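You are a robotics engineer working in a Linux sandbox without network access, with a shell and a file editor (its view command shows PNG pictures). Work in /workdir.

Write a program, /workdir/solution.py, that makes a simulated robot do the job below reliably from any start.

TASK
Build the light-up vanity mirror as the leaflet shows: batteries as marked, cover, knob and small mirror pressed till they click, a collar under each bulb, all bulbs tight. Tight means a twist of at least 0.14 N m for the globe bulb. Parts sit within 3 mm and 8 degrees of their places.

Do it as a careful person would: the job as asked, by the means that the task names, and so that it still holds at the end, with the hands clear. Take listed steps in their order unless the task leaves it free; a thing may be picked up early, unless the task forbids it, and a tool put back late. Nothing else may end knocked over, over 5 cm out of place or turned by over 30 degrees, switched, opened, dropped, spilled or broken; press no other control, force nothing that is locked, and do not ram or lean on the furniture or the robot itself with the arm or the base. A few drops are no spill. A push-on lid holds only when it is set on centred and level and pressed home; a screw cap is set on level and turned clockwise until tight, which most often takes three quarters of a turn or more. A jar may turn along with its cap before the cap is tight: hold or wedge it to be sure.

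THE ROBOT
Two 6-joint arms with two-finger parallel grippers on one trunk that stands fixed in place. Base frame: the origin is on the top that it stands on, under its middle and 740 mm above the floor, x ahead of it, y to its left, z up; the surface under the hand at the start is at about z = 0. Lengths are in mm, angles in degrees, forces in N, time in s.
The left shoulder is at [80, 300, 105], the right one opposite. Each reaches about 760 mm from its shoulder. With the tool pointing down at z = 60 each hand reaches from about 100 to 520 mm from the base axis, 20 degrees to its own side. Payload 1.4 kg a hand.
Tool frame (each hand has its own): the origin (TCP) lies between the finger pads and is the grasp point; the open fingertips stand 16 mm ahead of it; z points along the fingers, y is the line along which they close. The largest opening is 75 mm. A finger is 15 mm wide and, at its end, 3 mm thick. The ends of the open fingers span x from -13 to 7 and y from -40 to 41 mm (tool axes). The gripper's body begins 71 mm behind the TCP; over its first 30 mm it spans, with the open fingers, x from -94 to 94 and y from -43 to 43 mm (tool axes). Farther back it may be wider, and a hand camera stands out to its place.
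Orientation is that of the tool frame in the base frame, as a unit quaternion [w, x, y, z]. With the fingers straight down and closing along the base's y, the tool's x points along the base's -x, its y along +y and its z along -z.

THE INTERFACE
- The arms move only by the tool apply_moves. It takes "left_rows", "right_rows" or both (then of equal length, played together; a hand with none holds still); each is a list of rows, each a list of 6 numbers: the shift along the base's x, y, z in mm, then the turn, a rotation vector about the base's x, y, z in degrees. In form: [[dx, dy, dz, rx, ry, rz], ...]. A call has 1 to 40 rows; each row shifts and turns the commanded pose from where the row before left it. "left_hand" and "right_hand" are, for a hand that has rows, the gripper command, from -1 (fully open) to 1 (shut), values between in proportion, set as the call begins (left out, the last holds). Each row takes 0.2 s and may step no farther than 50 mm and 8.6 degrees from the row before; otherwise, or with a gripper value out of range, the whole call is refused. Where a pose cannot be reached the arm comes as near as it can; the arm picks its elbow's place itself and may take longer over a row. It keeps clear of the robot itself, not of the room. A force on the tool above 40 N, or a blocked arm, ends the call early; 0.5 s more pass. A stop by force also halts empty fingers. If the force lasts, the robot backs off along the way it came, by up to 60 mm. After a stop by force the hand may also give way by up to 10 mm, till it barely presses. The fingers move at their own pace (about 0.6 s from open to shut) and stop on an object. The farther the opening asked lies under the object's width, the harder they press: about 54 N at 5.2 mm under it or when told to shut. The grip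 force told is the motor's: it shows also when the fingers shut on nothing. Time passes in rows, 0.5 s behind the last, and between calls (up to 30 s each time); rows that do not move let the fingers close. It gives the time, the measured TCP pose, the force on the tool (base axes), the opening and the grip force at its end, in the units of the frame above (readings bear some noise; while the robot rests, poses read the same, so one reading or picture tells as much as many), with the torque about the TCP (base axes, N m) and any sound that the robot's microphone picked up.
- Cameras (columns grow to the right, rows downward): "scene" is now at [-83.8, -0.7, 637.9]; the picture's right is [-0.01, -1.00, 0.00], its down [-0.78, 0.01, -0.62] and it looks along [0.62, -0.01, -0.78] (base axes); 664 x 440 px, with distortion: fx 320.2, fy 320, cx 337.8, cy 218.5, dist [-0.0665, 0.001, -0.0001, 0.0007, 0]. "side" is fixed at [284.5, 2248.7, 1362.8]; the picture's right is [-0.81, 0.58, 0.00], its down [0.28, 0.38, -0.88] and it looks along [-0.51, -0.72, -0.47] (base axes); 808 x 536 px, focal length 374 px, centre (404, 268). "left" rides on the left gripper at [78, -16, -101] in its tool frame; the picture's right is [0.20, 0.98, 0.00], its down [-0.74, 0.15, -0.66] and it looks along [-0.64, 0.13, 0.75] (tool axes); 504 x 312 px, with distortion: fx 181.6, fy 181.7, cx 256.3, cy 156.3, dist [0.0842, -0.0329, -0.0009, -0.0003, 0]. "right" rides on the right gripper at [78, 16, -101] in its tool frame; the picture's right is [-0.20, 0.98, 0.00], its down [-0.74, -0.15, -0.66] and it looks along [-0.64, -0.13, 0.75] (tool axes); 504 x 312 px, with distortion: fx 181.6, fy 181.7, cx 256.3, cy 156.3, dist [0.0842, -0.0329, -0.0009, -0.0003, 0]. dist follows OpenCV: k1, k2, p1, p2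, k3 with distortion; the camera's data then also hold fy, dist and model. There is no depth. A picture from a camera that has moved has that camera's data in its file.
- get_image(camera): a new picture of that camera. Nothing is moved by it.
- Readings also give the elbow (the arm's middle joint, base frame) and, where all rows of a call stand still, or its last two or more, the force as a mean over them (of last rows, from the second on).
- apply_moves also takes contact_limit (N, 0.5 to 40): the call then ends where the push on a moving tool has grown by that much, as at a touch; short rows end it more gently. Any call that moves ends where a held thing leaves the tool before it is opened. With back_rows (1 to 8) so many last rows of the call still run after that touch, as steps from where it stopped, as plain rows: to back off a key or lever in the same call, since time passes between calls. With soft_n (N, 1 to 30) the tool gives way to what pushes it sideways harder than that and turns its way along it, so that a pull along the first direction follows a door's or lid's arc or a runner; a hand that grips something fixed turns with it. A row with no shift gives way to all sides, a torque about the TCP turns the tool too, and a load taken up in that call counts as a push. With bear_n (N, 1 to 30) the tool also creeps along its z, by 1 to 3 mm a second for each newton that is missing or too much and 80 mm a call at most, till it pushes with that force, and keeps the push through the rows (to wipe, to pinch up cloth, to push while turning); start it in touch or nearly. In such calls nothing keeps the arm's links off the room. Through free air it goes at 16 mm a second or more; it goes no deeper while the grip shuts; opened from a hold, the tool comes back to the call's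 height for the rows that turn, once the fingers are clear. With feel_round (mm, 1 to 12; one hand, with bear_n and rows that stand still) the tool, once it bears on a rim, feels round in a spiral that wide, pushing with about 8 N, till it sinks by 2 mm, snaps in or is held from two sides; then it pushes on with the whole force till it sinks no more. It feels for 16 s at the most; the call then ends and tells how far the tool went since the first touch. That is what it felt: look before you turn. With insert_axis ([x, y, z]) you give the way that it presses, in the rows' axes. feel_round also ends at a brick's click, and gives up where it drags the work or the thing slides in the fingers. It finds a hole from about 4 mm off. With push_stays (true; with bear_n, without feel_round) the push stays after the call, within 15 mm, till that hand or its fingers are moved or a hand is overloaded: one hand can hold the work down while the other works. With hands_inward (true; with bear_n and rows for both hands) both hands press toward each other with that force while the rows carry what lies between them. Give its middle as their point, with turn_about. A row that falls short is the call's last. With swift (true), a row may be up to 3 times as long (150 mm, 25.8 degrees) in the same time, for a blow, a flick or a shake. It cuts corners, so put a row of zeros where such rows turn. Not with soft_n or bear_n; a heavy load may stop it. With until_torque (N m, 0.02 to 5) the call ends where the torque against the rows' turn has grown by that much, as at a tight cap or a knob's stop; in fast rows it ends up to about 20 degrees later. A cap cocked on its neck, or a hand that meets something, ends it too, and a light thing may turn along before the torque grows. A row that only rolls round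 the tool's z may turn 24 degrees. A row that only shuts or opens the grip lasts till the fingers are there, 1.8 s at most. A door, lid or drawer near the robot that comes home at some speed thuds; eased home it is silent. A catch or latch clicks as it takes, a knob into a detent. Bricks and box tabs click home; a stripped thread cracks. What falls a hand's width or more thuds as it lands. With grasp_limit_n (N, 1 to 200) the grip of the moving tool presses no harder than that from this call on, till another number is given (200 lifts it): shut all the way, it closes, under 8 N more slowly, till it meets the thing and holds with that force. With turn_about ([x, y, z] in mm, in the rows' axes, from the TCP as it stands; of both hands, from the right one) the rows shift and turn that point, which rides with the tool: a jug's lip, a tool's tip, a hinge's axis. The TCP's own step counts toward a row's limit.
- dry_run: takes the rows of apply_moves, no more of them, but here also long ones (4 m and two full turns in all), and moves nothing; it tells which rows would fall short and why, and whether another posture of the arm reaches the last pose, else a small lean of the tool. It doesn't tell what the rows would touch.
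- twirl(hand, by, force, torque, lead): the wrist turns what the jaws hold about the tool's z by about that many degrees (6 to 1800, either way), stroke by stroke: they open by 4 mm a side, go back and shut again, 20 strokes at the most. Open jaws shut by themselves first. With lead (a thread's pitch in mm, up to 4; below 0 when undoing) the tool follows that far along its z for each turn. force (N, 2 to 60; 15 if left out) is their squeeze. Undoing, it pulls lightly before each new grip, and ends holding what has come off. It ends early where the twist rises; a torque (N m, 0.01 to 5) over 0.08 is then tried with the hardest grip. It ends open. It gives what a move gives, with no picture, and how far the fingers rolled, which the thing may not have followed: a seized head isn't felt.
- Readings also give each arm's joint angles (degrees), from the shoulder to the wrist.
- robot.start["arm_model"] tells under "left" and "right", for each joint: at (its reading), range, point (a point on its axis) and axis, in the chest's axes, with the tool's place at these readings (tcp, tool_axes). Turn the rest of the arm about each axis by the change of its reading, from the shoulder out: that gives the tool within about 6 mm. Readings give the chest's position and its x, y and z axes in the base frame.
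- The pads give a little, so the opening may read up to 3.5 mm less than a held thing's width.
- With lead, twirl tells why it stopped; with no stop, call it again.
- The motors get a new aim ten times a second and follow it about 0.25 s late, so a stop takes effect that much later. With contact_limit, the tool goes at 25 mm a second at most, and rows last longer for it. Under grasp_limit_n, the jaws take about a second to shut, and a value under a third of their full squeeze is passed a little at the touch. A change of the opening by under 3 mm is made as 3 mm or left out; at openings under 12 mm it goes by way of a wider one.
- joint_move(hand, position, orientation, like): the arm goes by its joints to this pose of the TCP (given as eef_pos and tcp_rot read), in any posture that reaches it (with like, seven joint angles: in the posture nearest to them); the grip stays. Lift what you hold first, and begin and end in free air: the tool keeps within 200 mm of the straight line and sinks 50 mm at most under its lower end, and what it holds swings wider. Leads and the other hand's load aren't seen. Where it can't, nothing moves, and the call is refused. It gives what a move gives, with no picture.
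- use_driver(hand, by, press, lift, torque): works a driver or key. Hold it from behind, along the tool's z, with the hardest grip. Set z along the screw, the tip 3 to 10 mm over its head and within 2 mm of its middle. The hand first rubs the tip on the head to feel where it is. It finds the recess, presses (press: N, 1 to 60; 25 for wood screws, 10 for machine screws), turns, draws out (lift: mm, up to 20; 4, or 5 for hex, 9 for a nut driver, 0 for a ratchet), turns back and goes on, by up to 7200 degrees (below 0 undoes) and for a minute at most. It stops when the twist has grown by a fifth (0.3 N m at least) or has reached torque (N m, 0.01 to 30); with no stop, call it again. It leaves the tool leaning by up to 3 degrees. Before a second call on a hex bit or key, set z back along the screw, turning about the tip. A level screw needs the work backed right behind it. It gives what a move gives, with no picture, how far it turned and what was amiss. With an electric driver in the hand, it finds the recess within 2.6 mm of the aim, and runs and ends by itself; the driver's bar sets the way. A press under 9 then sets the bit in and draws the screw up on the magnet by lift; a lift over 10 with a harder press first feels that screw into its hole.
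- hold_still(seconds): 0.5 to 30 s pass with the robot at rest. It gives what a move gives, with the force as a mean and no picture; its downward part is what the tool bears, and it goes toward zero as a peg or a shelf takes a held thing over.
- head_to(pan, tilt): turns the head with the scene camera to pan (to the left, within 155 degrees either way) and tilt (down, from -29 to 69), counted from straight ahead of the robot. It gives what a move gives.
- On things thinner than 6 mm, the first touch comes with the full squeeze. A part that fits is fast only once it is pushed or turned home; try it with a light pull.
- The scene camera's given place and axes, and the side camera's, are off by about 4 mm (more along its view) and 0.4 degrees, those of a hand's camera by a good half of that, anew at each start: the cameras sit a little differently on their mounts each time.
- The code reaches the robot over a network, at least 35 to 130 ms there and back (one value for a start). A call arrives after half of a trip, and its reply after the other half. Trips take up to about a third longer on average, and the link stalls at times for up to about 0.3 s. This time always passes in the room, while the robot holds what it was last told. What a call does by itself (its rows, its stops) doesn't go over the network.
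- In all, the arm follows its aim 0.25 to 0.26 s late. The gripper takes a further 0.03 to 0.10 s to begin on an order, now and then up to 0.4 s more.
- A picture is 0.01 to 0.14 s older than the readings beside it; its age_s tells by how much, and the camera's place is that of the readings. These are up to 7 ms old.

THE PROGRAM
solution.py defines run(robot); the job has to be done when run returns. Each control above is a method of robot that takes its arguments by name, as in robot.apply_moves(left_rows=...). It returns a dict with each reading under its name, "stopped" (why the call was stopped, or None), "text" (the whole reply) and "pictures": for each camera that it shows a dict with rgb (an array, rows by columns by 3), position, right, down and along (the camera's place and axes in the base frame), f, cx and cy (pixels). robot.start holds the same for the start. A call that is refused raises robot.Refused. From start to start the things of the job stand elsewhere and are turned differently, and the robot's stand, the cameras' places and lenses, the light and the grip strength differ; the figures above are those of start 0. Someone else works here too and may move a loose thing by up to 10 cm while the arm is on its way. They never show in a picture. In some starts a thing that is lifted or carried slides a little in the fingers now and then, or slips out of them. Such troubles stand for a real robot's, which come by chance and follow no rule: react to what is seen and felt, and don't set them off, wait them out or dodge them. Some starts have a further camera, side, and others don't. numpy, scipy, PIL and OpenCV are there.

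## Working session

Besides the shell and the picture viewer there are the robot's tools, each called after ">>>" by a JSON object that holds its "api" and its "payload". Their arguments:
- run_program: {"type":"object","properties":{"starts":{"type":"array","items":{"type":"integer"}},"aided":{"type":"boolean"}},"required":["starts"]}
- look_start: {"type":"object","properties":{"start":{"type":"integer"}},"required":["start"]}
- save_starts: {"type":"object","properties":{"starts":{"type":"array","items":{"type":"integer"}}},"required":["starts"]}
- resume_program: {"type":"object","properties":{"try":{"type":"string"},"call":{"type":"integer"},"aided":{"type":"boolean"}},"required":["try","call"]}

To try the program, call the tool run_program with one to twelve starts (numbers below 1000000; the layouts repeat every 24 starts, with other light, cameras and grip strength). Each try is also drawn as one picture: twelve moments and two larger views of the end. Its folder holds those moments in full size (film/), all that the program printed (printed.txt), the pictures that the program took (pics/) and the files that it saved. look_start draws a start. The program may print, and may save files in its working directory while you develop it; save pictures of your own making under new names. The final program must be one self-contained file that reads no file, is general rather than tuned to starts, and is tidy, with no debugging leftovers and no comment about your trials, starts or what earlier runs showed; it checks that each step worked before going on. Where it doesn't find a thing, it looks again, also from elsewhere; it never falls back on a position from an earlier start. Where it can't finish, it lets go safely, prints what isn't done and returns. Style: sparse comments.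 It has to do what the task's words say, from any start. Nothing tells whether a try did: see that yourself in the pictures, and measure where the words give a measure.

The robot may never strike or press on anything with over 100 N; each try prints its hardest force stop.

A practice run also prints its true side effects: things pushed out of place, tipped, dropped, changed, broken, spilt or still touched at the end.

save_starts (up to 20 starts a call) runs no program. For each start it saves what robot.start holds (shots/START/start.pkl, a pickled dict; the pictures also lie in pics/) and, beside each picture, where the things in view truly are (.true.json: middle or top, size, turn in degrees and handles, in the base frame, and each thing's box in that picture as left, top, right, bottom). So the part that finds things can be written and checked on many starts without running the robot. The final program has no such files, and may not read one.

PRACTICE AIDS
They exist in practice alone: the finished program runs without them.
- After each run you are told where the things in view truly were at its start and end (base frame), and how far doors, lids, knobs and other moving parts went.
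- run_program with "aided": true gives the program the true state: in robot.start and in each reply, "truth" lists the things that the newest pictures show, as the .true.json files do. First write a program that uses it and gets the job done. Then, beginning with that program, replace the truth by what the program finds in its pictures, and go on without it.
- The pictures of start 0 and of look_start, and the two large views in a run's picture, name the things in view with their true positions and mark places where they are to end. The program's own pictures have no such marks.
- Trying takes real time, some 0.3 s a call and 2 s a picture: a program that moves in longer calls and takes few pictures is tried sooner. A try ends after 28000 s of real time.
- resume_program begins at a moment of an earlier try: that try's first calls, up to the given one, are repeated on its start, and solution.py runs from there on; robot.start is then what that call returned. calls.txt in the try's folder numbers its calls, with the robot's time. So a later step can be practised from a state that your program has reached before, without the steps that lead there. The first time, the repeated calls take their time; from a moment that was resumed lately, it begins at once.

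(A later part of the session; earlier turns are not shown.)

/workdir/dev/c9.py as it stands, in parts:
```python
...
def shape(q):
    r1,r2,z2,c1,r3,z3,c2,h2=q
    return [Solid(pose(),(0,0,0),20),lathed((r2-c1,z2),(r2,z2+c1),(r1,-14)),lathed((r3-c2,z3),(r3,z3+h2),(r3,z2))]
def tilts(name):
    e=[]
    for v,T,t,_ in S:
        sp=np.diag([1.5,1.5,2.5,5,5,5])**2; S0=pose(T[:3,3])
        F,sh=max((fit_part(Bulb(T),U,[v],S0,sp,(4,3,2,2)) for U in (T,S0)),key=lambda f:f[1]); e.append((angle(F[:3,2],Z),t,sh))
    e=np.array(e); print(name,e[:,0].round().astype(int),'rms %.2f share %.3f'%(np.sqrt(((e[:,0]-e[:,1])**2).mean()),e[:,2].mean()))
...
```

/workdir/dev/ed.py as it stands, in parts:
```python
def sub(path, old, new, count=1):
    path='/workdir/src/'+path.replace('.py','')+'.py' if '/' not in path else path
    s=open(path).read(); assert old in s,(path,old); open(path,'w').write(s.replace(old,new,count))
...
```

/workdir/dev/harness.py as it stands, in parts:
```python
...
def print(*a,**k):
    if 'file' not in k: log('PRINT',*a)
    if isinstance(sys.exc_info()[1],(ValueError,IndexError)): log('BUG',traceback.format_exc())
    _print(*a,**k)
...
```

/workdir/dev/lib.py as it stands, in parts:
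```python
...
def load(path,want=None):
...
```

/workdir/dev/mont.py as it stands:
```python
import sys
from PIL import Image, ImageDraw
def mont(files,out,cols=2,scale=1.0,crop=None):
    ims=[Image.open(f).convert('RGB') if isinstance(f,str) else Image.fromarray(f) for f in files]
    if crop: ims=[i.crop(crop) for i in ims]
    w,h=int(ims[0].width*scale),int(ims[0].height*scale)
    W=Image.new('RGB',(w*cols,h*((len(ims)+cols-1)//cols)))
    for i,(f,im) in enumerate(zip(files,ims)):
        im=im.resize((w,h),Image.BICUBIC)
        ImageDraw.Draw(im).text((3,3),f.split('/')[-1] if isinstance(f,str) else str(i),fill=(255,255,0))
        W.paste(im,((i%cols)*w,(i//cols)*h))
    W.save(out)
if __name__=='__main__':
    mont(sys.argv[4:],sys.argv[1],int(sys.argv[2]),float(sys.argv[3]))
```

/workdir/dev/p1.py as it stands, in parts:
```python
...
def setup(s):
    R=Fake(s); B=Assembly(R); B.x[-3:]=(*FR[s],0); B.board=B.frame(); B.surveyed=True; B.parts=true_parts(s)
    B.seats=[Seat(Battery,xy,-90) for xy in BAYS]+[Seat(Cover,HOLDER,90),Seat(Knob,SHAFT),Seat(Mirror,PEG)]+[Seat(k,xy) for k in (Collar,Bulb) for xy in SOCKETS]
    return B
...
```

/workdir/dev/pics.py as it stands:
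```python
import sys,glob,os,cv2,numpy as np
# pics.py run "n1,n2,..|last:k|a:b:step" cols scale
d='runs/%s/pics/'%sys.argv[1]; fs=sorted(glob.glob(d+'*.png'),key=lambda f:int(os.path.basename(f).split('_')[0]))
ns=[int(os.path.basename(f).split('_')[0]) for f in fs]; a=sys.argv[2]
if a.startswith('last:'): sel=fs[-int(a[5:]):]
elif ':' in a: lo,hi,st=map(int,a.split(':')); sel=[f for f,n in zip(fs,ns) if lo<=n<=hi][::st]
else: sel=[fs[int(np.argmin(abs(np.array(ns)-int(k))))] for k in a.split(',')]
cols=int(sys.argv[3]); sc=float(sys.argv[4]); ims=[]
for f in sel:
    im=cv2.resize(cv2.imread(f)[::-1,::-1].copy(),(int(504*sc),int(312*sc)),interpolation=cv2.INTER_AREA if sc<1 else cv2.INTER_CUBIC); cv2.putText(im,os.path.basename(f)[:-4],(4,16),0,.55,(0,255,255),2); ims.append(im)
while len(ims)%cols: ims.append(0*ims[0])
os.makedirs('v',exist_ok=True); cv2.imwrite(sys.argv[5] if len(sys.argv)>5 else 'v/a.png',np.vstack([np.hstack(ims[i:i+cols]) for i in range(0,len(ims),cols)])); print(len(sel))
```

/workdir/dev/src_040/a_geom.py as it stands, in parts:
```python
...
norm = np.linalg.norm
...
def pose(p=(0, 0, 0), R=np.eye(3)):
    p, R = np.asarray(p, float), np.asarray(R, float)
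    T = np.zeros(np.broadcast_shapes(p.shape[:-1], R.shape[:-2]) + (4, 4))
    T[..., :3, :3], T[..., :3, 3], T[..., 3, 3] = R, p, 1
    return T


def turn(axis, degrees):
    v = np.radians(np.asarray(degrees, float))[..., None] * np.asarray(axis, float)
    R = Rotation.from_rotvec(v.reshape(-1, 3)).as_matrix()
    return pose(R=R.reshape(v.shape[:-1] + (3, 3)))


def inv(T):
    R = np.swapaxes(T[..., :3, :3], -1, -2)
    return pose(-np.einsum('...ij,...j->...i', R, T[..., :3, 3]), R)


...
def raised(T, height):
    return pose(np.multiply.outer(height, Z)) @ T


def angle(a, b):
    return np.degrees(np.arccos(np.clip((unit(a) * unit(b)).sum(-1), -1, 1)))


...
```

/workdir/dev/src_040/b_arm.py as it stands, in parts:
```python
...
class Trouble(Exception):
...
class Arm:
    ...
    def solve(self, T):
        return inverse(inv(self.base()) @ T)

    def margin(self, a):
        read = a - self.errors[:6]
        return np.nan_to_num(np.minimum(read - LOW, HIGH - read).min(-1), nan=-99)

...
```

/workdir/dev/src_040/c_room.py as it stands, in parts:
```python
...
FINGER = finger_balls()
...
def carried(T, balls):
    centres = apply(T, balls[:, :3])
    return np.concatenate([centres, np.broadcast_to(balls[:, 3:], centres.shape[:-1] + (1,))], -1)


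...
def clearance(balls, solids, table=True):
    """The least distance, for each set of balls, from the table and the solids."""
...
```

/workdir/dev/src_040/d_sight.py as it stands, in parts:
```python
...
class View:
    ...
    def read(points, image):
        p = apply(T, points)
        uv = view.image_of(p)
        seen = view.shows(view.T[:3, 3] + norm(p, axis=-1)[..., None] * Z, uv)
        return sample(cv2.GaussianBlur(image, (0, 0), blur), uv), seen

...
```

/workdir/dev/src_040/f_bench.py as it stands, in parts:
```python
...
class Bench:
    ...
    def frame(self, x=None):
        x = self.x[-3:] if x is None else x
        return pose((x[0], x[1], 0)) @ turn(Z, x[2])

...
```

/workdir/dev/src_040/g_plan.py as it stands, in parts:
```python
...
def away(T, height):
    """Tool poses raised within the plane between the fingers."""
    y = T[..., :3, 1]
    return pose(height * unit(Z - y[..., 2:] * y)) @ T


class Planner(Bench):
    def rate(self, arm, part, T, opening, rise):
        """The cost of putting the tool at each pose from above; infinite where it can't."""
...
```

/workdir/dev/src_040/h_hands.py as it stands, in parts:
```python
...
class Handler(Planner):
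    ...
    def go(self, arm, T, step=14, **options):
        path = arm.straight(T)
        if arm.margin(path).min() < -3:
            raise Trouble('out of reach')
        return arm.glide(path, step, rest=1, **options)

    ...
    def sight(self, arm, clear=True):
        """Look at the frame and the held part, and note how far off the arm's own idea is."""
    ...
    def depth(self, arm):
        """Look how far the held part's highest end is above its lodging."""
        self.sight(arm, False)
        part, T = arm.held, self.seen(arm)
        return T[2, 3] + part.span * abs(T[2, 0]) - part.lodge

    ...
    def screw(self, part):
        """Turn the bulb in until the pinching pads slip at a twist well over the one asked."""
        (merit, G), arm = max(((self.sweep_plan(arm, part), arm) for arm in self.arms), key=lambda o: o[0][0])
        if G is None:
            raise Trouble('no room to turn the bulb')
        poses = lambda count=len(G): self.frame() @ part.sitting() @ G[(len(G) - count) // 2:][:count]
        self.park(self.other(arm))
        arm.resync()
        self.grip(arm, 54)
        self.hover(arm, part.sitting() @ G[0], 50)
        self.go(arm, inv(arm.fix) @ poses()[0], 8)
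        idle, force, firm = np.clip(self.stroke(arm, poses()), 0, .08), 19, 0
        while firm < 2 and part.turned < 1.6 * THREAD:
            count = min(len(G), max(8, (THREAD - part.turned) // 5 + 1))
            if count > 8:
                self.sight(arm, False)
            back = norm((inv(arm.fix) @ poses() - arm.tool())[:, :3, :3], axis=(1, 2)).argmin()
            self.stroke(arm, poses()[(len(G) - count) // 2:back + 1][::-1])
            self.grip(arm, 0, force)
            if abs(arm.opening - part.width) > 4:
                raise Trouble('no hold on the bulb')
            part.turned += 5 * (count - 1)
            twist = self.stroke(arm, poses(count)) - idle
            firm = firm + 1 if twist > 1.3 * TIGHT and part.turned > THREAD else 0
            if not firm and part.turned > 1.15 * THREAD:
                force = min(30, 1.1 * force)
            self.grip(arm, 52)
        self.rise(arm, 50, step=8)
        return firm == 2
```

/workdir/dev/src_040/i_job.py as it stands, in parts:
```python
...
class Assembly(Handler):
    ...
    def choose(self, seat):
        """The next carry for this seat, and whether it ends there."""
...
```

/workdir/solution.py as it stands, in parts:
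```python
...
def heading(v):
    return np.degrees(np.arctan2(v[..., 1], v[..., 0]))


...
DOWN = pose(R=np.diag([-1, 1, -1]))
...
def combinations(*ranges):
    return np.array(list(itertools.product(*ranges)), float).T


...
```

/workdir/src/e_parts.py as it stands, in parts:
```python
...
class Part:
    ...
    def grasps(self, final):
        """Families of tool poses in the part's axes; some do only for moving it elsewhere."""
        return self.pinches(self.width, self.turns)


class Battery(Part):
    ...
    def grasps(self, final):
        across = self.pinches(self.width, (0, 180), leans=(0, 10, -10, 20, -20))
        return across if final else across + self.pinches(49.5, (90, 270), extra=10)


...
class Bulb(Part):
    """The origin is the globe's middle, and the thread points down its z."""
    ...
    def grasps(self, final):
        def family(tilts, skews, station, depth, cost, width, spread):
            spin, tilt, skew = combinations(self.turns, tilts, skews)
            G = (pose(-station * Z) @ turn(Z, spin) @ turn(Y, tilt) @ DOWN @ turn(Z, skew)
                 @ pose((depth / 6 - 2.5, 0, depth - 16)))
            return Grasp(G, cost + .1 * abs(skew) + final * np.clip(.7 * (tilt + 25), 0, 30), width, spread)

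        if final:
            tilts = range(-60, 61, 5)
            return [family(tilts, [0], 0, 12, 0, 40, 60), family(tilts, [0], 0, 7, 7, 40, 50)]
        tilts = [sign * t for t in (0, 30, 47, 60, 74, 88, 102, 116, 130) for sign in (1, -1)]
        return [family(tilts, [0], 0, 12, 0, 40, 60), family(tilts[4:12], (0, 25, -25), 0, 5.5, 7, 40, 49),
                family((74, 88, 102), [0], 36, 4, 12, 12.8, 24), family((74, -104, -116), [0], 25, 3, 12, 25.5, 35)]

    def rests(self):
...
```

```bash
cd /workdir && python - <<'EOF'
import pickle,numpy as np
np.set_printoptions(precision=1,suppress=True,linewidth=200)
d=pickle.load(open('runs/043_start95/log.pkl','rb'))
for v in d['views']:
    if v['n']>=134: print(v['n'],v['local'] is not None,np.array(v['quality']),v['frame'][:2,3],v['state'][0], None if v['local'] is None else v['local'][:3,3])
EOF
python dev/pics.py 043_start95 177,182,185,190,223,225,229,231 4 0.9 v/a.png
```

```text
134 True [63.  92.   8.6] [296.1 509.2] [ 36.   30.6 -17.6  52.9  46.  -51.2] [151.4  14.7 132.4]
136 True [65.  94.   4.1] [296.2 508.8] [ 36.7  31.  -15.5  51.3  44.5 -51. ] [150.3  13.1 121.3]
141 True [53.  77.   2.1] [296.3 508.7] [ 36.6  31.4 -12.3  47.5  45.6 -50.6] [149.2  15.6 103.2]
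146 True [57.  74.   4.6] [296.4 508.7] [ 36.2  31.3 -22.2  57.4  45.7 -50.8] [150.6  14.8 147.6]
150 True [79.  98.   7.6] [296.2 508.3] [ 43.   47.8 -55.9  84.3  27.1 -61. ] [169.   32.6 188. ]
153 False [0 0 0] [296.3 508.4] [ 51.4  45.2 -42.7  75.2 -21.1  78. ] None
157 False [0 0 0] [296.3 508.4] [ 50.7  45.5 -42.6  75.6 -22.   77.7] None
159 False [0 0 0] [296.3 508.4] [ 51.4  45.5 -42.6  75.7 -22.2  77.7] None
163 False [0 0 0] [296.3 508.4] [ 50.9  46.  -42.7  75.6 -22.5  77.7] None
165 False [0 0 0] [296.3 508.4] [ 51.3  45.9 -42.6  75.6 -22.1  78.3] None
169 False [0 0 0] [296.3 508.4] [ 50.8  45.5 -41.7  75.  -22.5  78. ] None
171 False [0 0 0] [296.3 508.4] [ 51.2  45.5 -41.3  74.5 -22.1  78. ] None
175 False [0 0 0] [296.3 508.4] [ 50.9  45.1 -41.   74.5 -22.5  78.1] None
177 False [0 0 0] [296.3 508.4] [ 51.4  45.4 -41.8  74.8 -22.   78.2] None
181 False [0 0 0] [296.3 508.4] [ 50.6  44.5 -39.7  73.4 -22.4  77.5] None
183 False [0 0 0] [296.3 508.4] [ 51.5  44.6 -40.   73.5 -22.4  78.4] None
187 False [0 0 0] [296.3 508.4] [ 50.8  44.8 -40.1  73.7 -22.6  77.9] None
189 False [0 0 0] [296.3 508.4] [ 51.2  44.8 -40.1  73.7 -22.   77.9] None
193 False [0 0 0] [296.3 508.4] [ 50.8  44.7 -39.8  73.5 -22.5  78.1] None
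195 True [56.  70.   2.1] [296.3 508.4] [ 51.4  44.7 -39.8  73.4 -21.8  78.1] [-22.  164.8 143.6]
199 True [57.  73.   2.2] [296.4 508.5] [ 50.4  42.9 -35.7  71.  -20.4  78.3] [-20.  161.2 141.6]
204 True [43.  52.   1.8] [296.4 508.5] [ 47.9  32.5 -17.7  48.5  -4.   25.5] [  5.2  61.7 144. ]
209 True [39.  51.   1.2] [296.7 508.6] [ 48.2  32.4 -17.5  48.3  -4.4  24.2] [  5.7  59.9 143.9]
8
```

View /workdir/v/a.png

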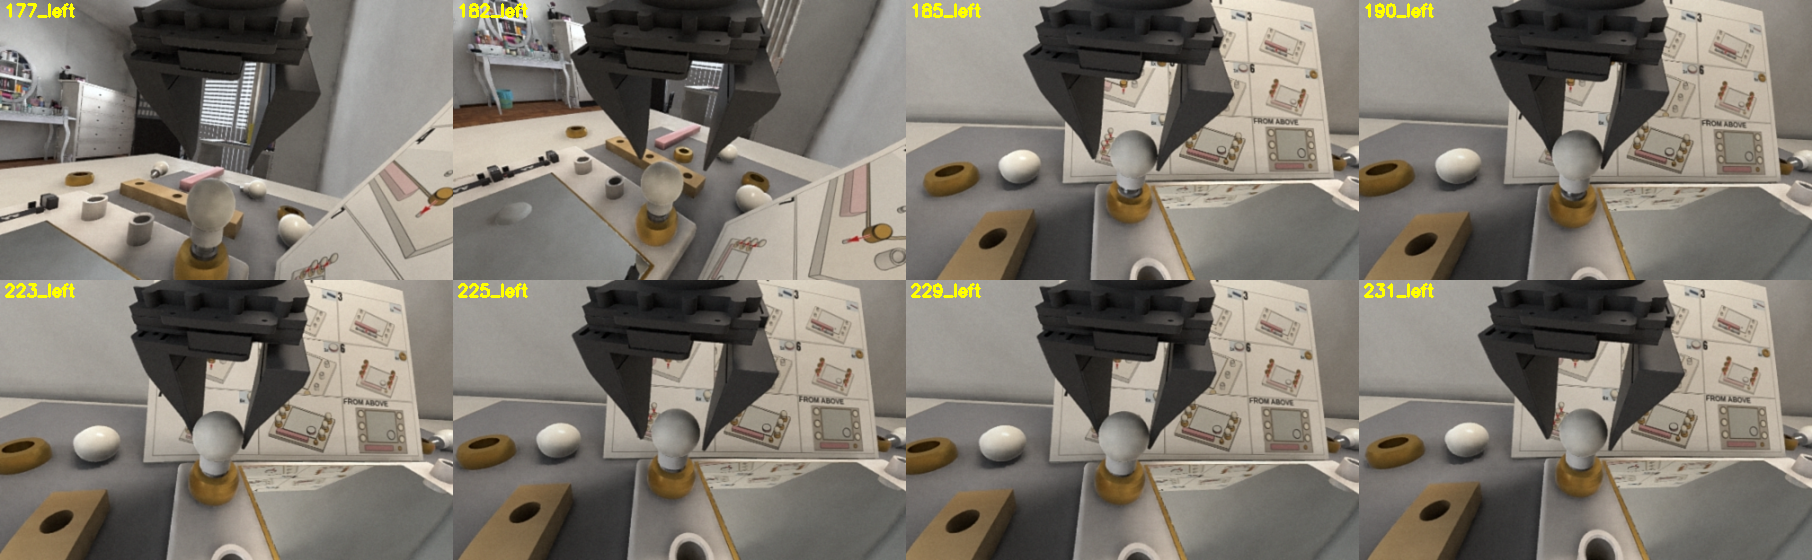

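```bash
cd /workdir && cat dev/p5.py; cat dev/ed.py; cat src/f_find.py; grep -n "^LOW\|^HIGH\|LOW, HIGH" src/a_geom.py
```

```text
exec(open('dev/p1.py').read().split("if __name__")[0])
# wedged bulbs and parts beside the mat
for s in eval(sys.argv[1]):
  line=[]
  for y,x,yaw in itertools.product((197,-197),(-40,50),eval(sys.argv[2])):
    B=setup(s); F=B.frame(); B.parts=[]
    for seat in B.seats[3:17]:
        p=seat.kind(F@seat.T); p.place=seat.T; p.fast=True; B.parts.append(p)
    p=Bulb(F@pose((x,y,28))@turn(Z,yaw)@turn(Y,73.5)); B.parts.append(p); B.drag=lambda part:(_ for _ in ()).throw(Trouble('drag'))
    txt='%d,%d,%d'%(x,y,yaw)
    for k in range(3):
        try: plan,final=B.choose(B.seats[17]); txt+='%s%s%.0f[%.0f]t%.0f'%(':' if final else '~',plan.arm.name[0].upper(),plan.cost,plan.grasp.spread,angle((p.T@plan.grasp.T)[:3,2],-Z)); break
        except Trouble as t: txt+='!'
    line.append(txt)
  print(s,' '.join(line),flush=True)
def sub(path, old, new, count=1):
    path='/workdir/src/'+path.replace('.py','')+'.py' if '/' not in path else path
    s=open(path).read(); assert old in s,(path,old); open(path,'w').write(s.replace(old,new,count))
def between(path, a, b, new):
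    path='/workdir/src/'+path.replace('.py','')+'.py' if '/' not in path else path
    s=open(path).read(); i=s.index(a); j=s.index(b,i+1) if b else len(s); open(path,'w').write(s[:i]+new+s[j:])

    def floor(self, points):
        return support(self.board, self.frame(), points)

    def ground(self):
        return board_solids(self.board) + frame_solids(self.frame())

    def settle(self, part, T, views, reaches):
        """Fit a resting part; it is taken to lie level unless it looks much more like being propped up."""
        floors = self.floor(apply(T, part.balls[:, :3]))
        rests = [pose((*T[:2, 3], floors.mean() + part.half)) @ turn(Z, heading(T[:3, 0]))]
        starts, loose, doubt = [T], rests[0], .1 * (np.ptp(floors) == 0)
        if isinstance(part, Bulb):
            for stand in self.stands():
                if norm(stand - T[:3, 3]) < 13:
                    mean = pose((*T[:2, 3], stand[2]))
                    return fit_part(part, pose(T[:3, 3]), views, mean, (9, 9, 2, .2, .2, .2), reaches)
            drops = {12.2, floors[0] - floors[-1] + 12.2}
            rests = [pose((*T[:2, 3], floors[0] + part.half)) @ turn(Z, heading(T[:3, 2]))
                     @ turn(Y, np.degrees(np.arccos(min(1, drop / 43)))) for drop in drops]
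            starts, loose, doubt = [pose(T[:3, 3], rest[:3, :3]) for rest in rests], T, .17
        spread = (9, 9, 1.8 + 9 * max(view.vagueness() for view in views), 1.5, 1.5, 9)
        fits = [fit_part(part, S, views, rest, spread, reaches) for S, rest in zip(starts, rests)]
        level = max(fits, key=lambda fit: fit[1])
        propped = fit_part(part, T, views, loose, (9, 9, 5, 12, 12, 9), (3, *reaches))
        if part.stem:
            room = clearance(carried(propped[0], part.balls)[:, None], self.ground())
            doubt += .03 * max(0, min(0, room[0]) - room[1:].min() - 4)
        return propped if propped[1] > level[1] + doubt else level

    def stands(self):
        """Where the globe of a loose, upright bulb can be."""
        return np.vstack([apply(self.board, [(*xy, 57) for xy in RACK_HOLES]),
                          apply(self.frame(), [(*xy, Bulb.lodge) for xy in SOCKETS])])

    def grounded(self, part):
        """The part's pose, lifted out of what it lies on."""
        floors = [s for s in self.solids(None, self.parts) if s.floor]
        return raised(part.T, max(0, -clearance(part.spheres(None), floors)))

    def candidates(self, kind, cells, views):
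        rest = pose(cells + np.outer(self.floor(cells) + kind.half, Z))
        if kind is Bulb:
            holes = [p for p in self.stands() if norm(cells[:, :2] - p[:2], axis=1).min() < 15]
            p = np.vstack([rest[:, :3, 3], rest[:, :3, 3] + 13 * Z, *holes])
            p = p[colour_scores([('white', 1, 8 * circle(3))], pose(p), views) > .5]
            score = globe_scores(p, views)
            return [T for i in peaks(score, p, 25, 12, .2) for T in neck_poses(p[i], views, self.ground())]
        if len(kind.yaws) > 1:
            middle = [(kind.marks[0][0], 1, np.array([(0, 0, kind.half / 2)]))]
            rest = rest[colour_scores(middle, rest, views) > .4]
            rest = rest[::1 + len(rest) // 1500]
            rest = (rest[:, None] @ turn(Z, kind.yaws)).reshape(-1, 4, 4)
        else:
            colour, _, points = kind.marks[0]
            rest = rest[colour_scores([(colour, 1, points[::4])], rest, views) > .15]
        score = colour_scores(kind.marks, rest, views)
        return [rest[i] for i in peaks(score, rest[:, :3, 3], 14, 2 * kind.count + 3, .25)]

    def examine(self, part, views, reaches=(3, 2, 2)):
        """Refit a resting part, and score how surely it lies there."""
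        part.T, share = self.settle(part, part.T, views, reaches)
        part.score = share * min(1, colour_scores(part.marks, part.T[None], views)[0] + .25)
        return part.score

    def loose(self):
        return [part for part in self.parts if part.place is None and not part.holder]

    def detect(self, cells, views, kinds=KINDS):
        """All loose parts that the views show near the cells, best first."""
        fine = (cells[:, None] * [1, 1, 0] + spots(*[np.arange(-10.5, 11, 4.2)] * 2, 0)).reshape(-1, 3)
        fixed = [s for s in self.solids(None, self.parts) if not s.floor]
        found, kept = [], []
        for kind in kinds:
            for part in map(kind, self.candidates(kind, fine, views)):
                near = best_views(part, part.T, views, 4)
                if not near or self.examine(part, near) < .2:
                    continue
                free = lambda solids: all(s.distance(part.T[:3, 3]) > part.half - 4 for s in solids)
                if (part.score > .5 or free(fixed)) and all(free(p.solids()) for p in self.fitted()):
                    found.append(part)
        for part in sorted(found, key=lambda p: -p.score):
            if not any(map(part.overlaps, kept)):
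                kept.append(part)
        return kept

    def scan(self, cells, views=()):
        """Look the cells over and renew what is known of the loose parts there."""
        views = [*views, *self.survey(cells)]
        for view in views:
            view.T = view.arm.camera(view.state, view.arm.errors) if view.local is None else self.frame() @ view.local
        found = self.detect(cells, views)
        for old in self.loose():
            same = [part for part in found if part.overlaps(old)]
            for part in same:
                part.failures = old.failures
            if same or norm(cells[:, :2] - old.T[:2, 3], axis=1).min() < 18:
                self.parts.remove(old)
        self.parts += found
        for kind in KINDS:
            same = sorted((p for p in self.parts if type(p) is kind), key=lambda p: -p.score - (p.place is not None))
            self.parts = [p for p in self.parts if p not in same[kind.count:] or p.score > .45]
82:LOW = np.array([-145, -88, -70, -88, -88, -118.])
83:HIGH = np.array([145, 118, 85, 88, 88, 118.])
```

```bash
cd /workdir && python - <<'EOF'
exec(open('/workdir/dev/ed.py').read())
sub('h_hands','''        self.go(arm, inv(arm.fix) @ poses()[0], 8)
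        idle,''','''        # The arm's error changes with its posture, so it is measured anew on the way down.
        for height in (25, 0):
            self.go(arm, inv(arm.fix) @ raised(poses()[0], height), 8)
            arm.fix = np.eye(4)
            self.sight(arm, False)
        idle,''')
sub('h_hands','''            if count > 8:
                self.sight(arm, False)
''','''            self.sight(arm, False)
''')
EOF
cat dev/p1.py; grep -n "def raised" -A3 src/a_geom.py; cat src/e_pfind.py | sed -n 1,142p
```

```text
# planner dry test on the true poses of all layouts
exec(open('dev/lib.py').read())
import json
def true_parts(s):
    T={}
    for f in glob.glob(f'shots/{s}/pics/*.true.json'):
        for t in json.load(open(f))['things']:
            if t['name'] in NAMES: T[(t['name'],tuple(t['centre']))]=t
    out=[]
    for t in T.values():
        k=globals()[NAMES[t['name']]]
        if k is Bulb: out.append(k(pose(t['centre'])@turn(Z,t['yaw'])@turn(Y,t['tilt'])@pose(13*Z)))
        else: out.append(k(pose(t['centre'])@turn(Z,t['yaw'])))
    return out
def setup(s):
    R=Fake(s); B=Assembly(R); B.x[-3:]=(*FR[s],0); B.board=B.frame(); B.surveyed=True; B.parts=true_parts(s)
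    B.seats=[Seat(Battery,xy,-90) for xy in BAYS]+[Seat(Cover,HOLDER,90),Seat(Knob,SHAFT),Seat(Mirror,PEG)]+[Seat(k,xy) for k in (Collar,Bulb) for xy in SOCKETS]
    return B
if __name__=='__main__':
  for s in eval(sys.argv[1]):
    B=setup(s); t0=time.time(); line=[]
    for seat in B.seats:
        if not [p for p in B.loose() if isinstance(p,seat.kind)]: continue
        txt=seat.kind.__name__[:3]
        for k in range(4):
            try: plan,final=B.choose(seat)
            except Trouble: txt+='!'; continue
            p=plan.part; txt+='%s%s%.0f[%.0f](%.0f,%.0f)'%(':' if final else '~',plan.arm.name[0].upper(),plan.cost,plan.grasp.spread,angle((p.T@plan.grasp.T)[:3,2],-Z),angle((plan.goal@plan.grasp.T)[:3,2],-Z))
            p.T=plan.goal
            if final:
                p.place=inv(B.frame())@p.T
                if seat.kind is Bulb:
                    m,G=max((B.sweep_plan(a,p) for a in B.arms),key=lambda o:o[0]); txt+='s%s'%('X' if G is None else '%d/%.0f'%(5*len(G)-5,angle(G[0][:3,2],-Z)))
                break
        else: txt+='FAIL'+str([p.T[:2,3].round() for p in B.loose() if isinstance(p,seat.kind)])
        if not final or '~' in txt or '!' in txt or plan.cost>33: line.append(txt)
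        if 'FAIL' in txt: B.parts=[p for p in B.parts if p.place is not None or not isinstance(p,seat.kind)]
    print(s,'%.0fs'%(time.time()-t0),' '.join(line),flush=True)
52:def raised(T, height):
53-    return pose(np.multiply.outer(height, Z)) @ T
54-
55-


class Globe(Part):
    shape, balls = Bulb.shape[:1], Bulb.balls[:1]


KINDS = (Battery, Cover, Mirror, Collar, Knob, Bulb)


# ------------------------------------------------------------ finding parts

def sharpness(view, centres):
    sight = view.T[:3, 3] - centres
    return np.minimum(2, (300 / norm(sight, axis=-1)) ** 2) * np.clip(unit(sight)[..., 2], .05, 1)


def pooled(views, centres, measure):
    """The mean over the views of a score, each weighted by how well it shows the spot."""
    total, weights = np.zeros(len(centres)), np.full(len(centres), .06)
    for view in views:
        weight = sharpness(view, centres)
        uv = view.project(centres)
        some = (weight > .12) & (uv > -30).all(1) & (uv < np.add(view.depth.shape[::-1], 30)).all(1)
        if some.any():
            score, share = measure(view, some)
            weight = weight[some] * np.clip(2 * share - .7, 0, 1)
            total[some] += weight * score
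            weights[some] += weight
    return total / weights


def colour_scores(marks, T, views):
    def measure(view, some):
        score, share = 0, 1
        for colour, weight, points in marks:
            p = apply(T[some], points)
            uv = view.project(p)
            seen = view.shows(p, uv)
            score = score + weight * (sample(view.map(colour), uv) * seen).sum(1) / (seen.sum(1) + 1e-6)
            share = np.minimum(share, seen.mean(1) + .2 * (weight < 0))
        return score, share
    return pooled(views, T[:, :3, 3], measure)


def slope_scores(view, p, outward):
    """How well the picture's slopes run across the outlines p."""
    uv = view.project(p)
    n = unit(view.project(p + outward) - uv)
    g, seen = sample(view.map('slope'), uv), view.shows(p, uv)
    across = (abs((g * n).sum(-1)) - abs(g[..., 0] * n[..., 1] - g[..., 1] * n[..., 0])) / (norm(g, axis=-1) + .015)
    return (across * seen).sum(-1) / (seen.sum(-1) + 1e-6), seen.mean(-1)


def globe_scores(centres, views):
    def measure(view, some):
        sight = unit(centres[some] - view.T[:3, 3])[:, None]
        u = unit(np.cross(sight, [1, .1, 0]))
        out = circle(18)[:, :1] * u + circle(18)[:, 1:2] * np.cross(sight, u)
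        return slope_scores(view, centres[some, None] + 20 * out, out)
    return pooled(views, centres, measure)


def peaks(scores, centres, apart, count, least):
    scores, found = scores.copy(), []
    while len(found) < count and len(scores) and scores.max() > least:
        found.append(scores.argmax())
        scores[norm(centres - centres[found[-1]], axis=1) < apart] = -9
    return found


def neck_scores(view, T):
    """How well the picture shows the two sides of a bulb's neck, for poses with the same globe."""
    stations = np.array([(z, 13.2) for z in (-17, -20, -23, -26)] + [(z, 6.5) for z in (-32, -36, -40)])
    centre, axis = T[0, :3, 3], T[:, :3, 2]
    sight = unit(centre - view.T[:3, 3])
    side = unit(np.cross(axis, sight))[:, None]
    out = np.concatenate([side * s + 0 * stations[:, :1] for s in (1, -1)], 1)
    p = centre + np.tile(axis[:, None] * stations[:, :1], (1, 2, 1)) + out * np.tile(stations[:, 1:], (2, 1))
    open_air = norm(np.cross(p - centre, sight), axis=-1) > 22
    each, seen = slope_scores(view, p[..., None, :], out[..., None, :])
    return (each * open_air + .25 * ~open_air).mean(1), seen.mean(1)


def neck_poses(centre, views, ground):
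    """The likeliest poses of a bulb with its globe near centre and its neck on the ground."""
    globe = Globe(pose(centre))
    views = best_views(globe, globe.T, views, 5)
    if not views:
        return []
    globe.T = pose(fit_part(globe, globe.T, views, globe.T, (6, 6, 7, 1, 1, 1), (6, 4, 2, 2))[0][:3, 3])
    T = globe.T @ turn(Z, range(0, 360, 3))[:, None] @ turn(Y, range(30, 111, 3))
    miss = abs(clearance(carried(T, Bulb.balls[1:]), ground) - min(0, clearance(globe.spheres(None), ground)))
    T = np.array([*T[miss <= np.maximum(3, miss.min(1, keepdims=True))], *[globe.T] * int(centre[2] > 45)])
    score = (pooled(views, T[:, :3, 3], lambda view, some: neck_scores(view, T[some]))
             + .4 * colour_scores([('white', 1, spots((-6, 0, 6), (-6, 6), -24))], T, views))
    return T[peaks(score, T[:, :3, 2], .5, 4, score.max() - .3)]


def swivels(T, view):
    """The likeliest poses of a held bulb with its globe near that of T."""
    T = pose(fit_part(Globe(T), T, [view], T, (2, 1.3, 3, 1, 1, 1), (4, 3, 2))[0][:3, 3], T[:3, :3])
    T = (T @ turn(Z, range(0, 360, 4))[:, None] @ turn(Y, range(4, 180, 3))).reshape(-1, 4, 4)
    return T[peaks(np.multiply(*neck_scores(view, T)), T[:, :3, 2], .3, 6, .1)]


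def fit_part(part, T, views, mean, spread, reaches):
    """Fit the outline to the views; gives the pose and the share of the outline that is found."""
    information = np.diag([10.] * 7)
    information[:6, :6] = np.linalg.inv(spread if np.ndim(spread) == 2 else np.diag(spread) ** 2)
    for reach in reaches:
        data = []
        for view in views:
            p, tangents, outward = part.outline(T, view.T[:3, 3])
            found, n, strength, shown = view.edges(p, tangents, outward, 'tones', 0, reach)
            good = strength > .022
            data.append((view, apply(inv(T), p[good]), found[good], n[good], shown.sum()))

        def residuals(x):
            S = moved(T, x[:6])
            return np.concatenate([((v.project(apply(S, p)) - found) * n).sum(1) + x[6] for v, p, found, n, _ in data])

        x, told, r = solve_pose(residuals, 7, information, np.r_[gap(mean, T), 0], reach / 4, 2)
        T = moved(T, x[:6])
    return T, (abs(r) < .7).sum() * (1 + part.stem / 80) / (sum(d[4] + part.stem for d in data) + 8)


def promising(part, T, view, shifts, spins):
    """Those shifts and turns of T whose outlines follow the picture's slopes best."""
    starts = []
    for spin in spins:
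        S = moved(T, np.r_[0, 0, 0, spin])
        p, _, outward = part.outline(S, view.T[:3, 3])
        score, seen = slope_scores(view, p + shifts[:, None], outward)
        score = score * (seen > .2) - .002 * norm(spin)
        starts += [(score[i], pose(shifts[i]) @ S) for i in peaks(score, shifts, 2.5, 3, 0)]
    return [S for _, S in sorted(starts, key=lambda start: -start[0])[:14]]


def best_views(part, T, views, count):
    rim = np.vstack([apply(T, part.balls[:, :3]) + 9 * d for d in (X, -X, Y, -Y)])
    worth = [sharpness(view, T[:3, 3]) * view.shows(rim).mean() ** 2 for view in views]
    return [views[i] for i in np.argsort(worth)[::-1][:count] if worth[i] > .08]
```

```bash
cd /workdir && cat dev/lib.py | head -30; cat > dev/p6.py <<'EOF'
exec(open('dev/p1.py').read().split("if __name__")[0])
# far bulbs
for (x,y,yaw),nb in itertools.product(eval(sys.argv[1]),(12,16)):
    B=setup(23); F=B.frame(); B.parts=[]
    for seat in B.seats[3:nb]:
        p=seat.kind(F@seat.T); p.place=seat.T; p.fast=True; B.parts.append(p)
    p=Bulb(pose((x,y,24.4))@turn(Z,yaw)@turn(Y,73.5)@pose(13*Z)); B.parts.append(p); B.drag=lambda part:(_ for _ in ()).throw(Trouble('drag'))
    txt='%d,%d,%d fitted %d globe %s r %.0f '%(x,y,yaw,nb-12,p.T[:3,3].round(),norm((p.T-B.arms[0].foot)[:2,3]))
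    for fam in p.grasps(False):
        T=p.T@fam.T; arm=B.arms[0]; m=np.minimum(arm.margin(arm.solve(T)),arm.margin(arm.solve(away(T,30))))
        c=B.rate(arm,p,T,fam.spread,30); txt+='[%d m%d d%d ok%d]'%(len(T),(m>2.5).sum(),((m>2.5)&(T[:,2,2]<-.45)).sum(),np.isfinite(c).sum())
    for k in range(3):
        try: plan,final=B.choose(B.seats[nb]); txt+='%s%s%.0f[%.0f]t%.0f'%(':' if final else '~',plan.arm.name[0].upper(),plan.cost,plan.grasp.spread,angle((p.T@plan.grasp.T)[:3,2],-Z)); break
        except Trouble as t: txt+='!'
    print(txt,flush=True)
EOF
time python dev/p6.py "[(380,905,165),(472,789,50)]"
```

```text
import sys,time,pickle,glob,os
os.chdir('/workdir'); sys.path.insert(0,'dev')
_f=f'/tmp/all{os.getpid()}.py'; open(_f,'w').write(''.join(open(f).read() for f in sorted(glob.glob(os.environ.get("SRC","src")+"/[a-z]_*.py"))+['dev/fake.py']).replace('~keep','np.logical_not(keep)')); exec(compile(open(_f).read(),_f,'exec'))
np.set_printoptions(precision=2,suppress=True,linewidth=220)
from mont import mont
from PIL import Image
import types
sys.modules['kit']=_m=types.ModuleType('kit'); _m.__dict__.update({c.__name__:c for c in (Battery,Cover,Knob,Mirror,Collar,Bulb,Arm,Seat,Grasp)})
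def load(path,want=None):
    if not path.startswith('runs'): path='runs/%03d_start%s'%(int(path.split('/')[0]),path.split('/')[1])
    D=pickle.load(open(path+'/log.pkl','rb')); seed=int(path.split('start')[-1]); R=Fake(seed); B=Assembly(R)
    B.x[:]=D['x'];B.P=D['P'];B.board=D['board']; V={}; B.surveyed=True
    for a,w,l,m in zip(B.arms,D['white'],D['lens'],D['mount']): a.white,a.lens,a.given_mount=w,l,m
    fs=sorted((f for f in glob.glob(path+'/pics/*.png') if not os.path.basename(f).startswith('000_')),key=lambda f:int(os.path.basename(f).split('_')[0]))
    fs=fs[len(fs)-len(D['views']):] if len(fs)>=len(D['views']) else fs
    for d,f in zip(D['views'],fs):
        if want and not want(d): continue
        rgb=np.array(Image.open(f).convert('RGB'))
        a=B.arms[d['h']=='right']; v=View(a,rgb,d['T']); v.raw=rgb; v.depth=cv2.imdecode(d['depth'],-1).astype(np.float32); v.file=f
        for k in ('state','opening','local','quality','truth','n','fits','held','mount'): setattr(v,k,d[k])
        v.frame=d.get('frame'); v.extra=d.get('extra'); V[v.n]=v
    B.W=B.board@inv(R.F); B.F=R.F
    return D,B,V
def draw(v,pts=(),scale=1,mask=False,crop=None,text=''):
    im=v.raw.copy()
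    if mask: im[v.depth<1000,2]=160
    im=cv2.resize(im,None,fx=scale,fy=scale,interpolation=cv2.INTER_CUBIC)
    for P,c in pts:
        for u in (v.project(P) if P.shape[-1]==3 else P).reshape(-1,2): cv2.circle(im,tuple((((u+.5)*scale-.5)*8).astype(int)),6,c,-1,cv2.LINE_AA,3)
    if crop is not None:
380,905,165 fitted 0 globe [368. 908.  28.] r 682 [432 m62 d15 ok0][576 m103 d29 ok0][72 m13 d2 ok0][72 m13 d2 ok0]!!!
380,905,165 fitted 4 globe [368. 908.  28.] r 682 [432 m62 d15 ok0][576 m103 d29 ok0][72 m13 d2 ok0][72 m13 d2 ok0]!!!
472,789,50 fitted 0 globe [480. 799.  28.] r 652 [432 m13 d5 ok0][576 m0 d0 ok0][72 m0 d0 ok0][72 m5 d5 ok0]!!!
472,789,50 fitted 4 globe [480. 799.  28.] r 652 [432 m13 d5 ok0][576 m0 d0 ok0][72 m0 d0 ok0][72 m5 d5 ok0]!!!
real	1m23.964s
user	1m23.081s
sys	0m0.141s
```

```bash
cd /workdir; cmp solution.py dev/solution_040.py && echo "solution.py = tested build"; diff -r src dev/src_040; cat > dev/p7.py <<'EOF'
exec(open('dev/p1.py').read().split("if __name__")[0])
for (x,y,yaw) in eval(sys.argv[1]):
    B=setup(23); F=B.frame(); B.parts=[]
    for seat in B.seats[3:16]:
        p=seat.kind(F@seat.T); p.place=seat.T; p.fast=True; B.parts.append(p)
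    p=Bulb(pose((x,y,24.4))@turn(Z,yaw)@turn(Y,73.5)@pose(13*Z)); B.parts.append(p); arm=B.arms[0]; c=p.T[:3,3]; foot=arm.foot[:3,3]
    print(x,y,yaw,c)
    solids=B.solids(None,[p]); floors=[s for s in solids if s.floor]; things=[s for s in solids if not s.floor]
    for depth in (12,7,4):
      spin,pitch,roll=combinations(range(-24,25,8),range(0,80,4),range(-180,180,15))
      T=pose(c)@turn(Z,heading(c-foot)+spin)@turn(Y,-pitch)@DOWN@turn(Z,roll)@pose((depth/6-2.5,0,depth-16))
      a=arm.solve(T); m=np.minimum(arm.margin(a),arm.margin(arm.solve(away(T,30)))); ok=m>2.5
      cost=B.rate(arm,p,T,55,30); print(' depth',depth,'reach',ok.sum(),'min pitch',pitch[ok].min() if ok.any() else None,'finite',np.isfinite(cost).sum())
      for i in np.argsort(cost)[:5]:
          if np.isfinite(cost[i]): print('    ',spin[i],pitch[i],roll[i],'%.0f'%cost[i],a[i],'ytilt %.0f'%(90-angle(T[i,:3,1],Z)))
EOF
time python dev/p7.py "[(380,905,165),(472,789,50)]"
```

```text
solution.py = tested build
diff -r src/h_hands.py dev/src_040/h_hands.py
353,357c353
<         # The arm's error changes with its posture, so it is measured anew on the way down.
<         for height in (25, 0):
<             self.go(arm, inv(arm.fix) @ raised(poses()[0], height), 8)
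<             arm.fix = np.eye(4)
<             self.sight(arm, False)
---
>         self.go(arm, inv(arm.fix) @ poses()[0], 8)
361c357,358
<             self.sight(arm, False)
---
>             if count > 8:
>                 self.sight(arm, False)
380 905 165 [367.96 908.23  28.09]
 depth 12 reach 817 min pitch 40.0 finite 0
 depth 7 reach 831 min pitch 40.0 finite 7
     24.0 52.0 -30.0 32 [ 60.38  66.51 -53.25  28.09  21.18 -46.76] ytilt -23
     -16.0 52.0 30.0 35 [ 63.93  64.23 -48.5   23.91 -12.76  41.02] ytilt 23
     24.0 56.0 -30.0 35 [ 59.96  61.6  -40.9   16.62  22.62 -45.5 ] ytilt -24
     -24.0 52.0 30.0 37 [ 65.54  66.52 -53.44  28.49 -20.09  47.5 ] ytilt 23
     -8.0 52.0 30.0 50 [ 62.29  63.77 -47.33  22.15  -5.25  34.91] ytilt 23
 depth 4 reach 843 min pitch 36.0 finite 10
     24.0 52.0 -30.0 30 [ 60.31  65.46 -51.7   27.61  21.24 -46.81] ytilt -23
     -16.0 52.0 30.0 32 [ 63.97  63.25 -47.11  23.5  -12.79  41.04] ytilt 23
     -24.0 52.0 30.0 34 [ 65.61  65.47 -51.88  28.   -20.14  47.55] ytilt 23
     24.0 56.0 -30.0 34 [ 59.87  60.74 -39.72  16.33  22.69 -45.56] ytilt -24
     24.0 60.0 -30.0 46 [ 59.46  57.9  -31.2    6.53  24.06 -44.15] ytilt -26
472 789 50 [480.01 798.55  28.09]
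 depth 12 reach 1029 min pitch 32.0 finite 1
     -16.0 48.0 15.0 40 [ 51.35  60.99 -44.5   27.39 -12.51  27.3 ] ytilt 11
 depth 7 reach 1035 min pitch 32.0 finite 5
     -16.0 48.0 15.0 30 [ 51.43  59.68 -42.9   27.11 -12.57  27.35] ytilt 11
     -24.0 52.0 0.0 38 [ 54.36  59.7  -41.24  23.75 -21.69  18.92] ytilt 0
     8.0 44.0 -30.0 40 [ 50.68  62.65 -49.96  33.94   5.39 -34.82] ytilt -20
     0.0 44.0 -30.0 40 [ 52.03  63.89 -52.34  34.91  -1.09 -28.07] ytilt -20
     -16.0 52.0 15.0 41 [ 51.76  55.52 -32.5   16.91 -13.65  26.67] ytilt 12
 depth 4 reach 1039 min pitch 32.0 finite 14
     0.0 44.0 -45.0 22 [ 53.07  60.77 -45.77  31.48  -1.81 -42.32] ytilt -29
     -16.0 48.0 15.0 27 [ 51.47  58.91 -41.99  26.97 -12.6   27.38] ytilt 11
     0.0 32.0 -105.0 29 [  54.33   65.35  -55.48   48.62   -1.87 -100.93] ytilt -31
     -8.0 32.0 -120.0 30 [  55.49   64.57  -52.76   47.34   -6.67 -108.1 ] ytilt -27
     8.0 44.0 -30.0 32 [ 50.68  61.82 -48.92  33.73   5.39 -34.82] ytilt -20
real	0m1.558s
user	0m1.329s
sys	0m0.209s
```

```bash
cd /workdir && python dev/pics.py 042_start95 1916,1920,1922,1928,1946,1948,1956,1958,1967,1969,1971,1973 4 0.9 v/a.png
```

```text
12
```

View /workdir/v/a.png

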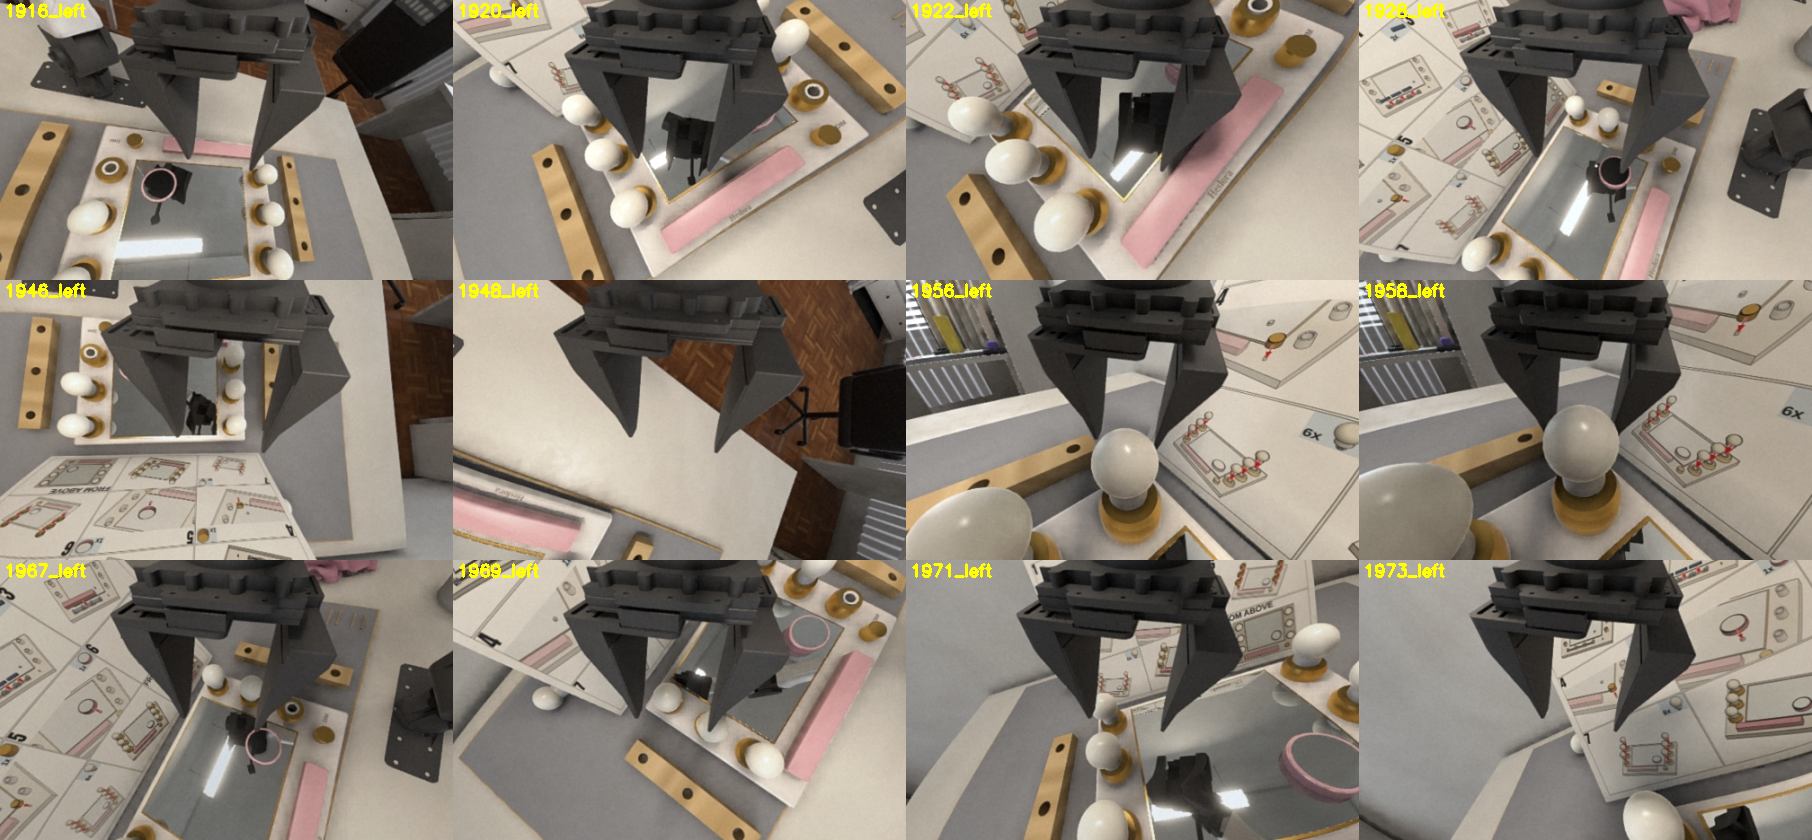

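```bash
cd /workdir && python - <<'EOF'
exec(open('/workdir/dev/ed.py').read())
sub('e_parts','''        return [family(tilts, [0], 0, 12, 0, 40, 60), family(tilts[4:12], (0, 25, -25), 0, 5.5, 7, 40, 49),
                family((74, 88, 102), [0], 36, 4, 12, 12.8, 24), family((74, -104, -116), [0], 25, 3, 12, 25.5, 35)]
''','''        usual = [family(tilts, [0], 0, 12, 0, 40, 60), family(tilts[4:12], (0, 25, -25), 0, 5.5, 7, 40, 49),
                 family((74, 88, 102), [0], 36, 4, 12, 12.8, 24), family((74, -104, -116), [0], 25, 3, 12, 25.5, 35)]
        if not self.failures:
            return usual
        # The globe can be pinched from any side that keeps the fingers off the neck.
        free = family(range(5, 156, 10), range(0, 360, 15), 0, 5.5, 0, 40, 51)
        fingers = FINGER + [0, 20, 0, 0]
        T = free.T[clearance(carried(free.T, np.vstack([fingers, fingers * [1, -1, 1, 1]])), self.shape[1:], False) > 2]
        return usual + [free._replace(T=T, cost=8 + .2 * abs(90 - angle(T[:, :3, 1], Z)))]
''')
EOF
sed -i 's/for (x,y,yaw),nb in itertools.product(eval(sys.argv\[1\]),(12,16)):/for (x,y,yaw),nb in itertools.product(eval(sys.argv[1]),(16,)):/; s/    for fam in p.grasps(False):/    p.failures=1; t0=time.time()\n    for fam in p.grasps(False):/; s/    print(txt,flush=True)/    print(txt,"%.0fs"%(time.time()-t0),flush=True)/' dev/p6.py; time python dev/p6.py "[(380,905,165),(472,789,50),(380,905,60),(380,905,-30),(380,905,-120),(472,789,140),(472,789,-130),(490,810,0)]"
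```

```text
380,905,165 fitted 4 globe [368. 908.  28.] r 682 [432 m62 d15 ok0][576 m103 d29 ok0][72 m13 d2 ok0][72 m13 d2 ok0][4032 m304 d69 ok0]!!! 23s
472,789,50 fitted 4 globe [480. 799.  28.] r 652 [432 m13 d5 ok0][576 m0 d0 ok0][72 m0 d0 ok0][72 m5 d5 ok0][4032 m242 d30 ok0]!!! 22s
380,905,60 fitted 4 globe [386. 916.  28.] r 697 [432 m4 d2 ok0][576 m0 d0 ok0][72 m0 d0 ok0][72 m0 d0 ok0][4032 m200 d15 ok0]!!! 23s
380,905,-30 fitted 4 globe [391. 899.  28.] r 684 [432 m59 d13 ok0][576 m84 d24 ok0][72 m16 d4 ok0][72 m15 d4 ok0][4032 m247 d53 ok0]!!! 22s
380,905,-120 fitted 4 globe [374. 894.  28.] r 672 [432 m68 d3 ok0][576 m38 d1 ok0][72 m0 d0 ok0][72 m0 d0 ok0][4032 m1327 d230 ok9]~L95[51]t50 8s
472,789,140 fitted 4 globe [462. 797.  28.] r 639 [432 m61 d20 ok0][576 m99 d37 ok2][72 m13 d6 ok0][72 m14 d6 ok0][4032 m304 d87 ok2]~L63[49]t29 8s
472,789,-130 fitted 4 globe [464. 779.  28.] r 627 [432 m73 d9 ok0][576 m43 d0 ok0][72 m0 d0 ok0][72 m0 d0 ok0][4032 m1356 d288 ok5]~L77[51]t40 8s
490,810,0 fitted 4 globe [502. 810.  28.] r 675 [432 m27 d5 ok0][576 m17 d3 ok0][72 m4 d0 ok0][72 m12 d4 ok0][4032 m223 d29 ok2]~L109[51]t51 8s
real	2m2.395s
user	2m2.721s
sys	0m0.797s
```

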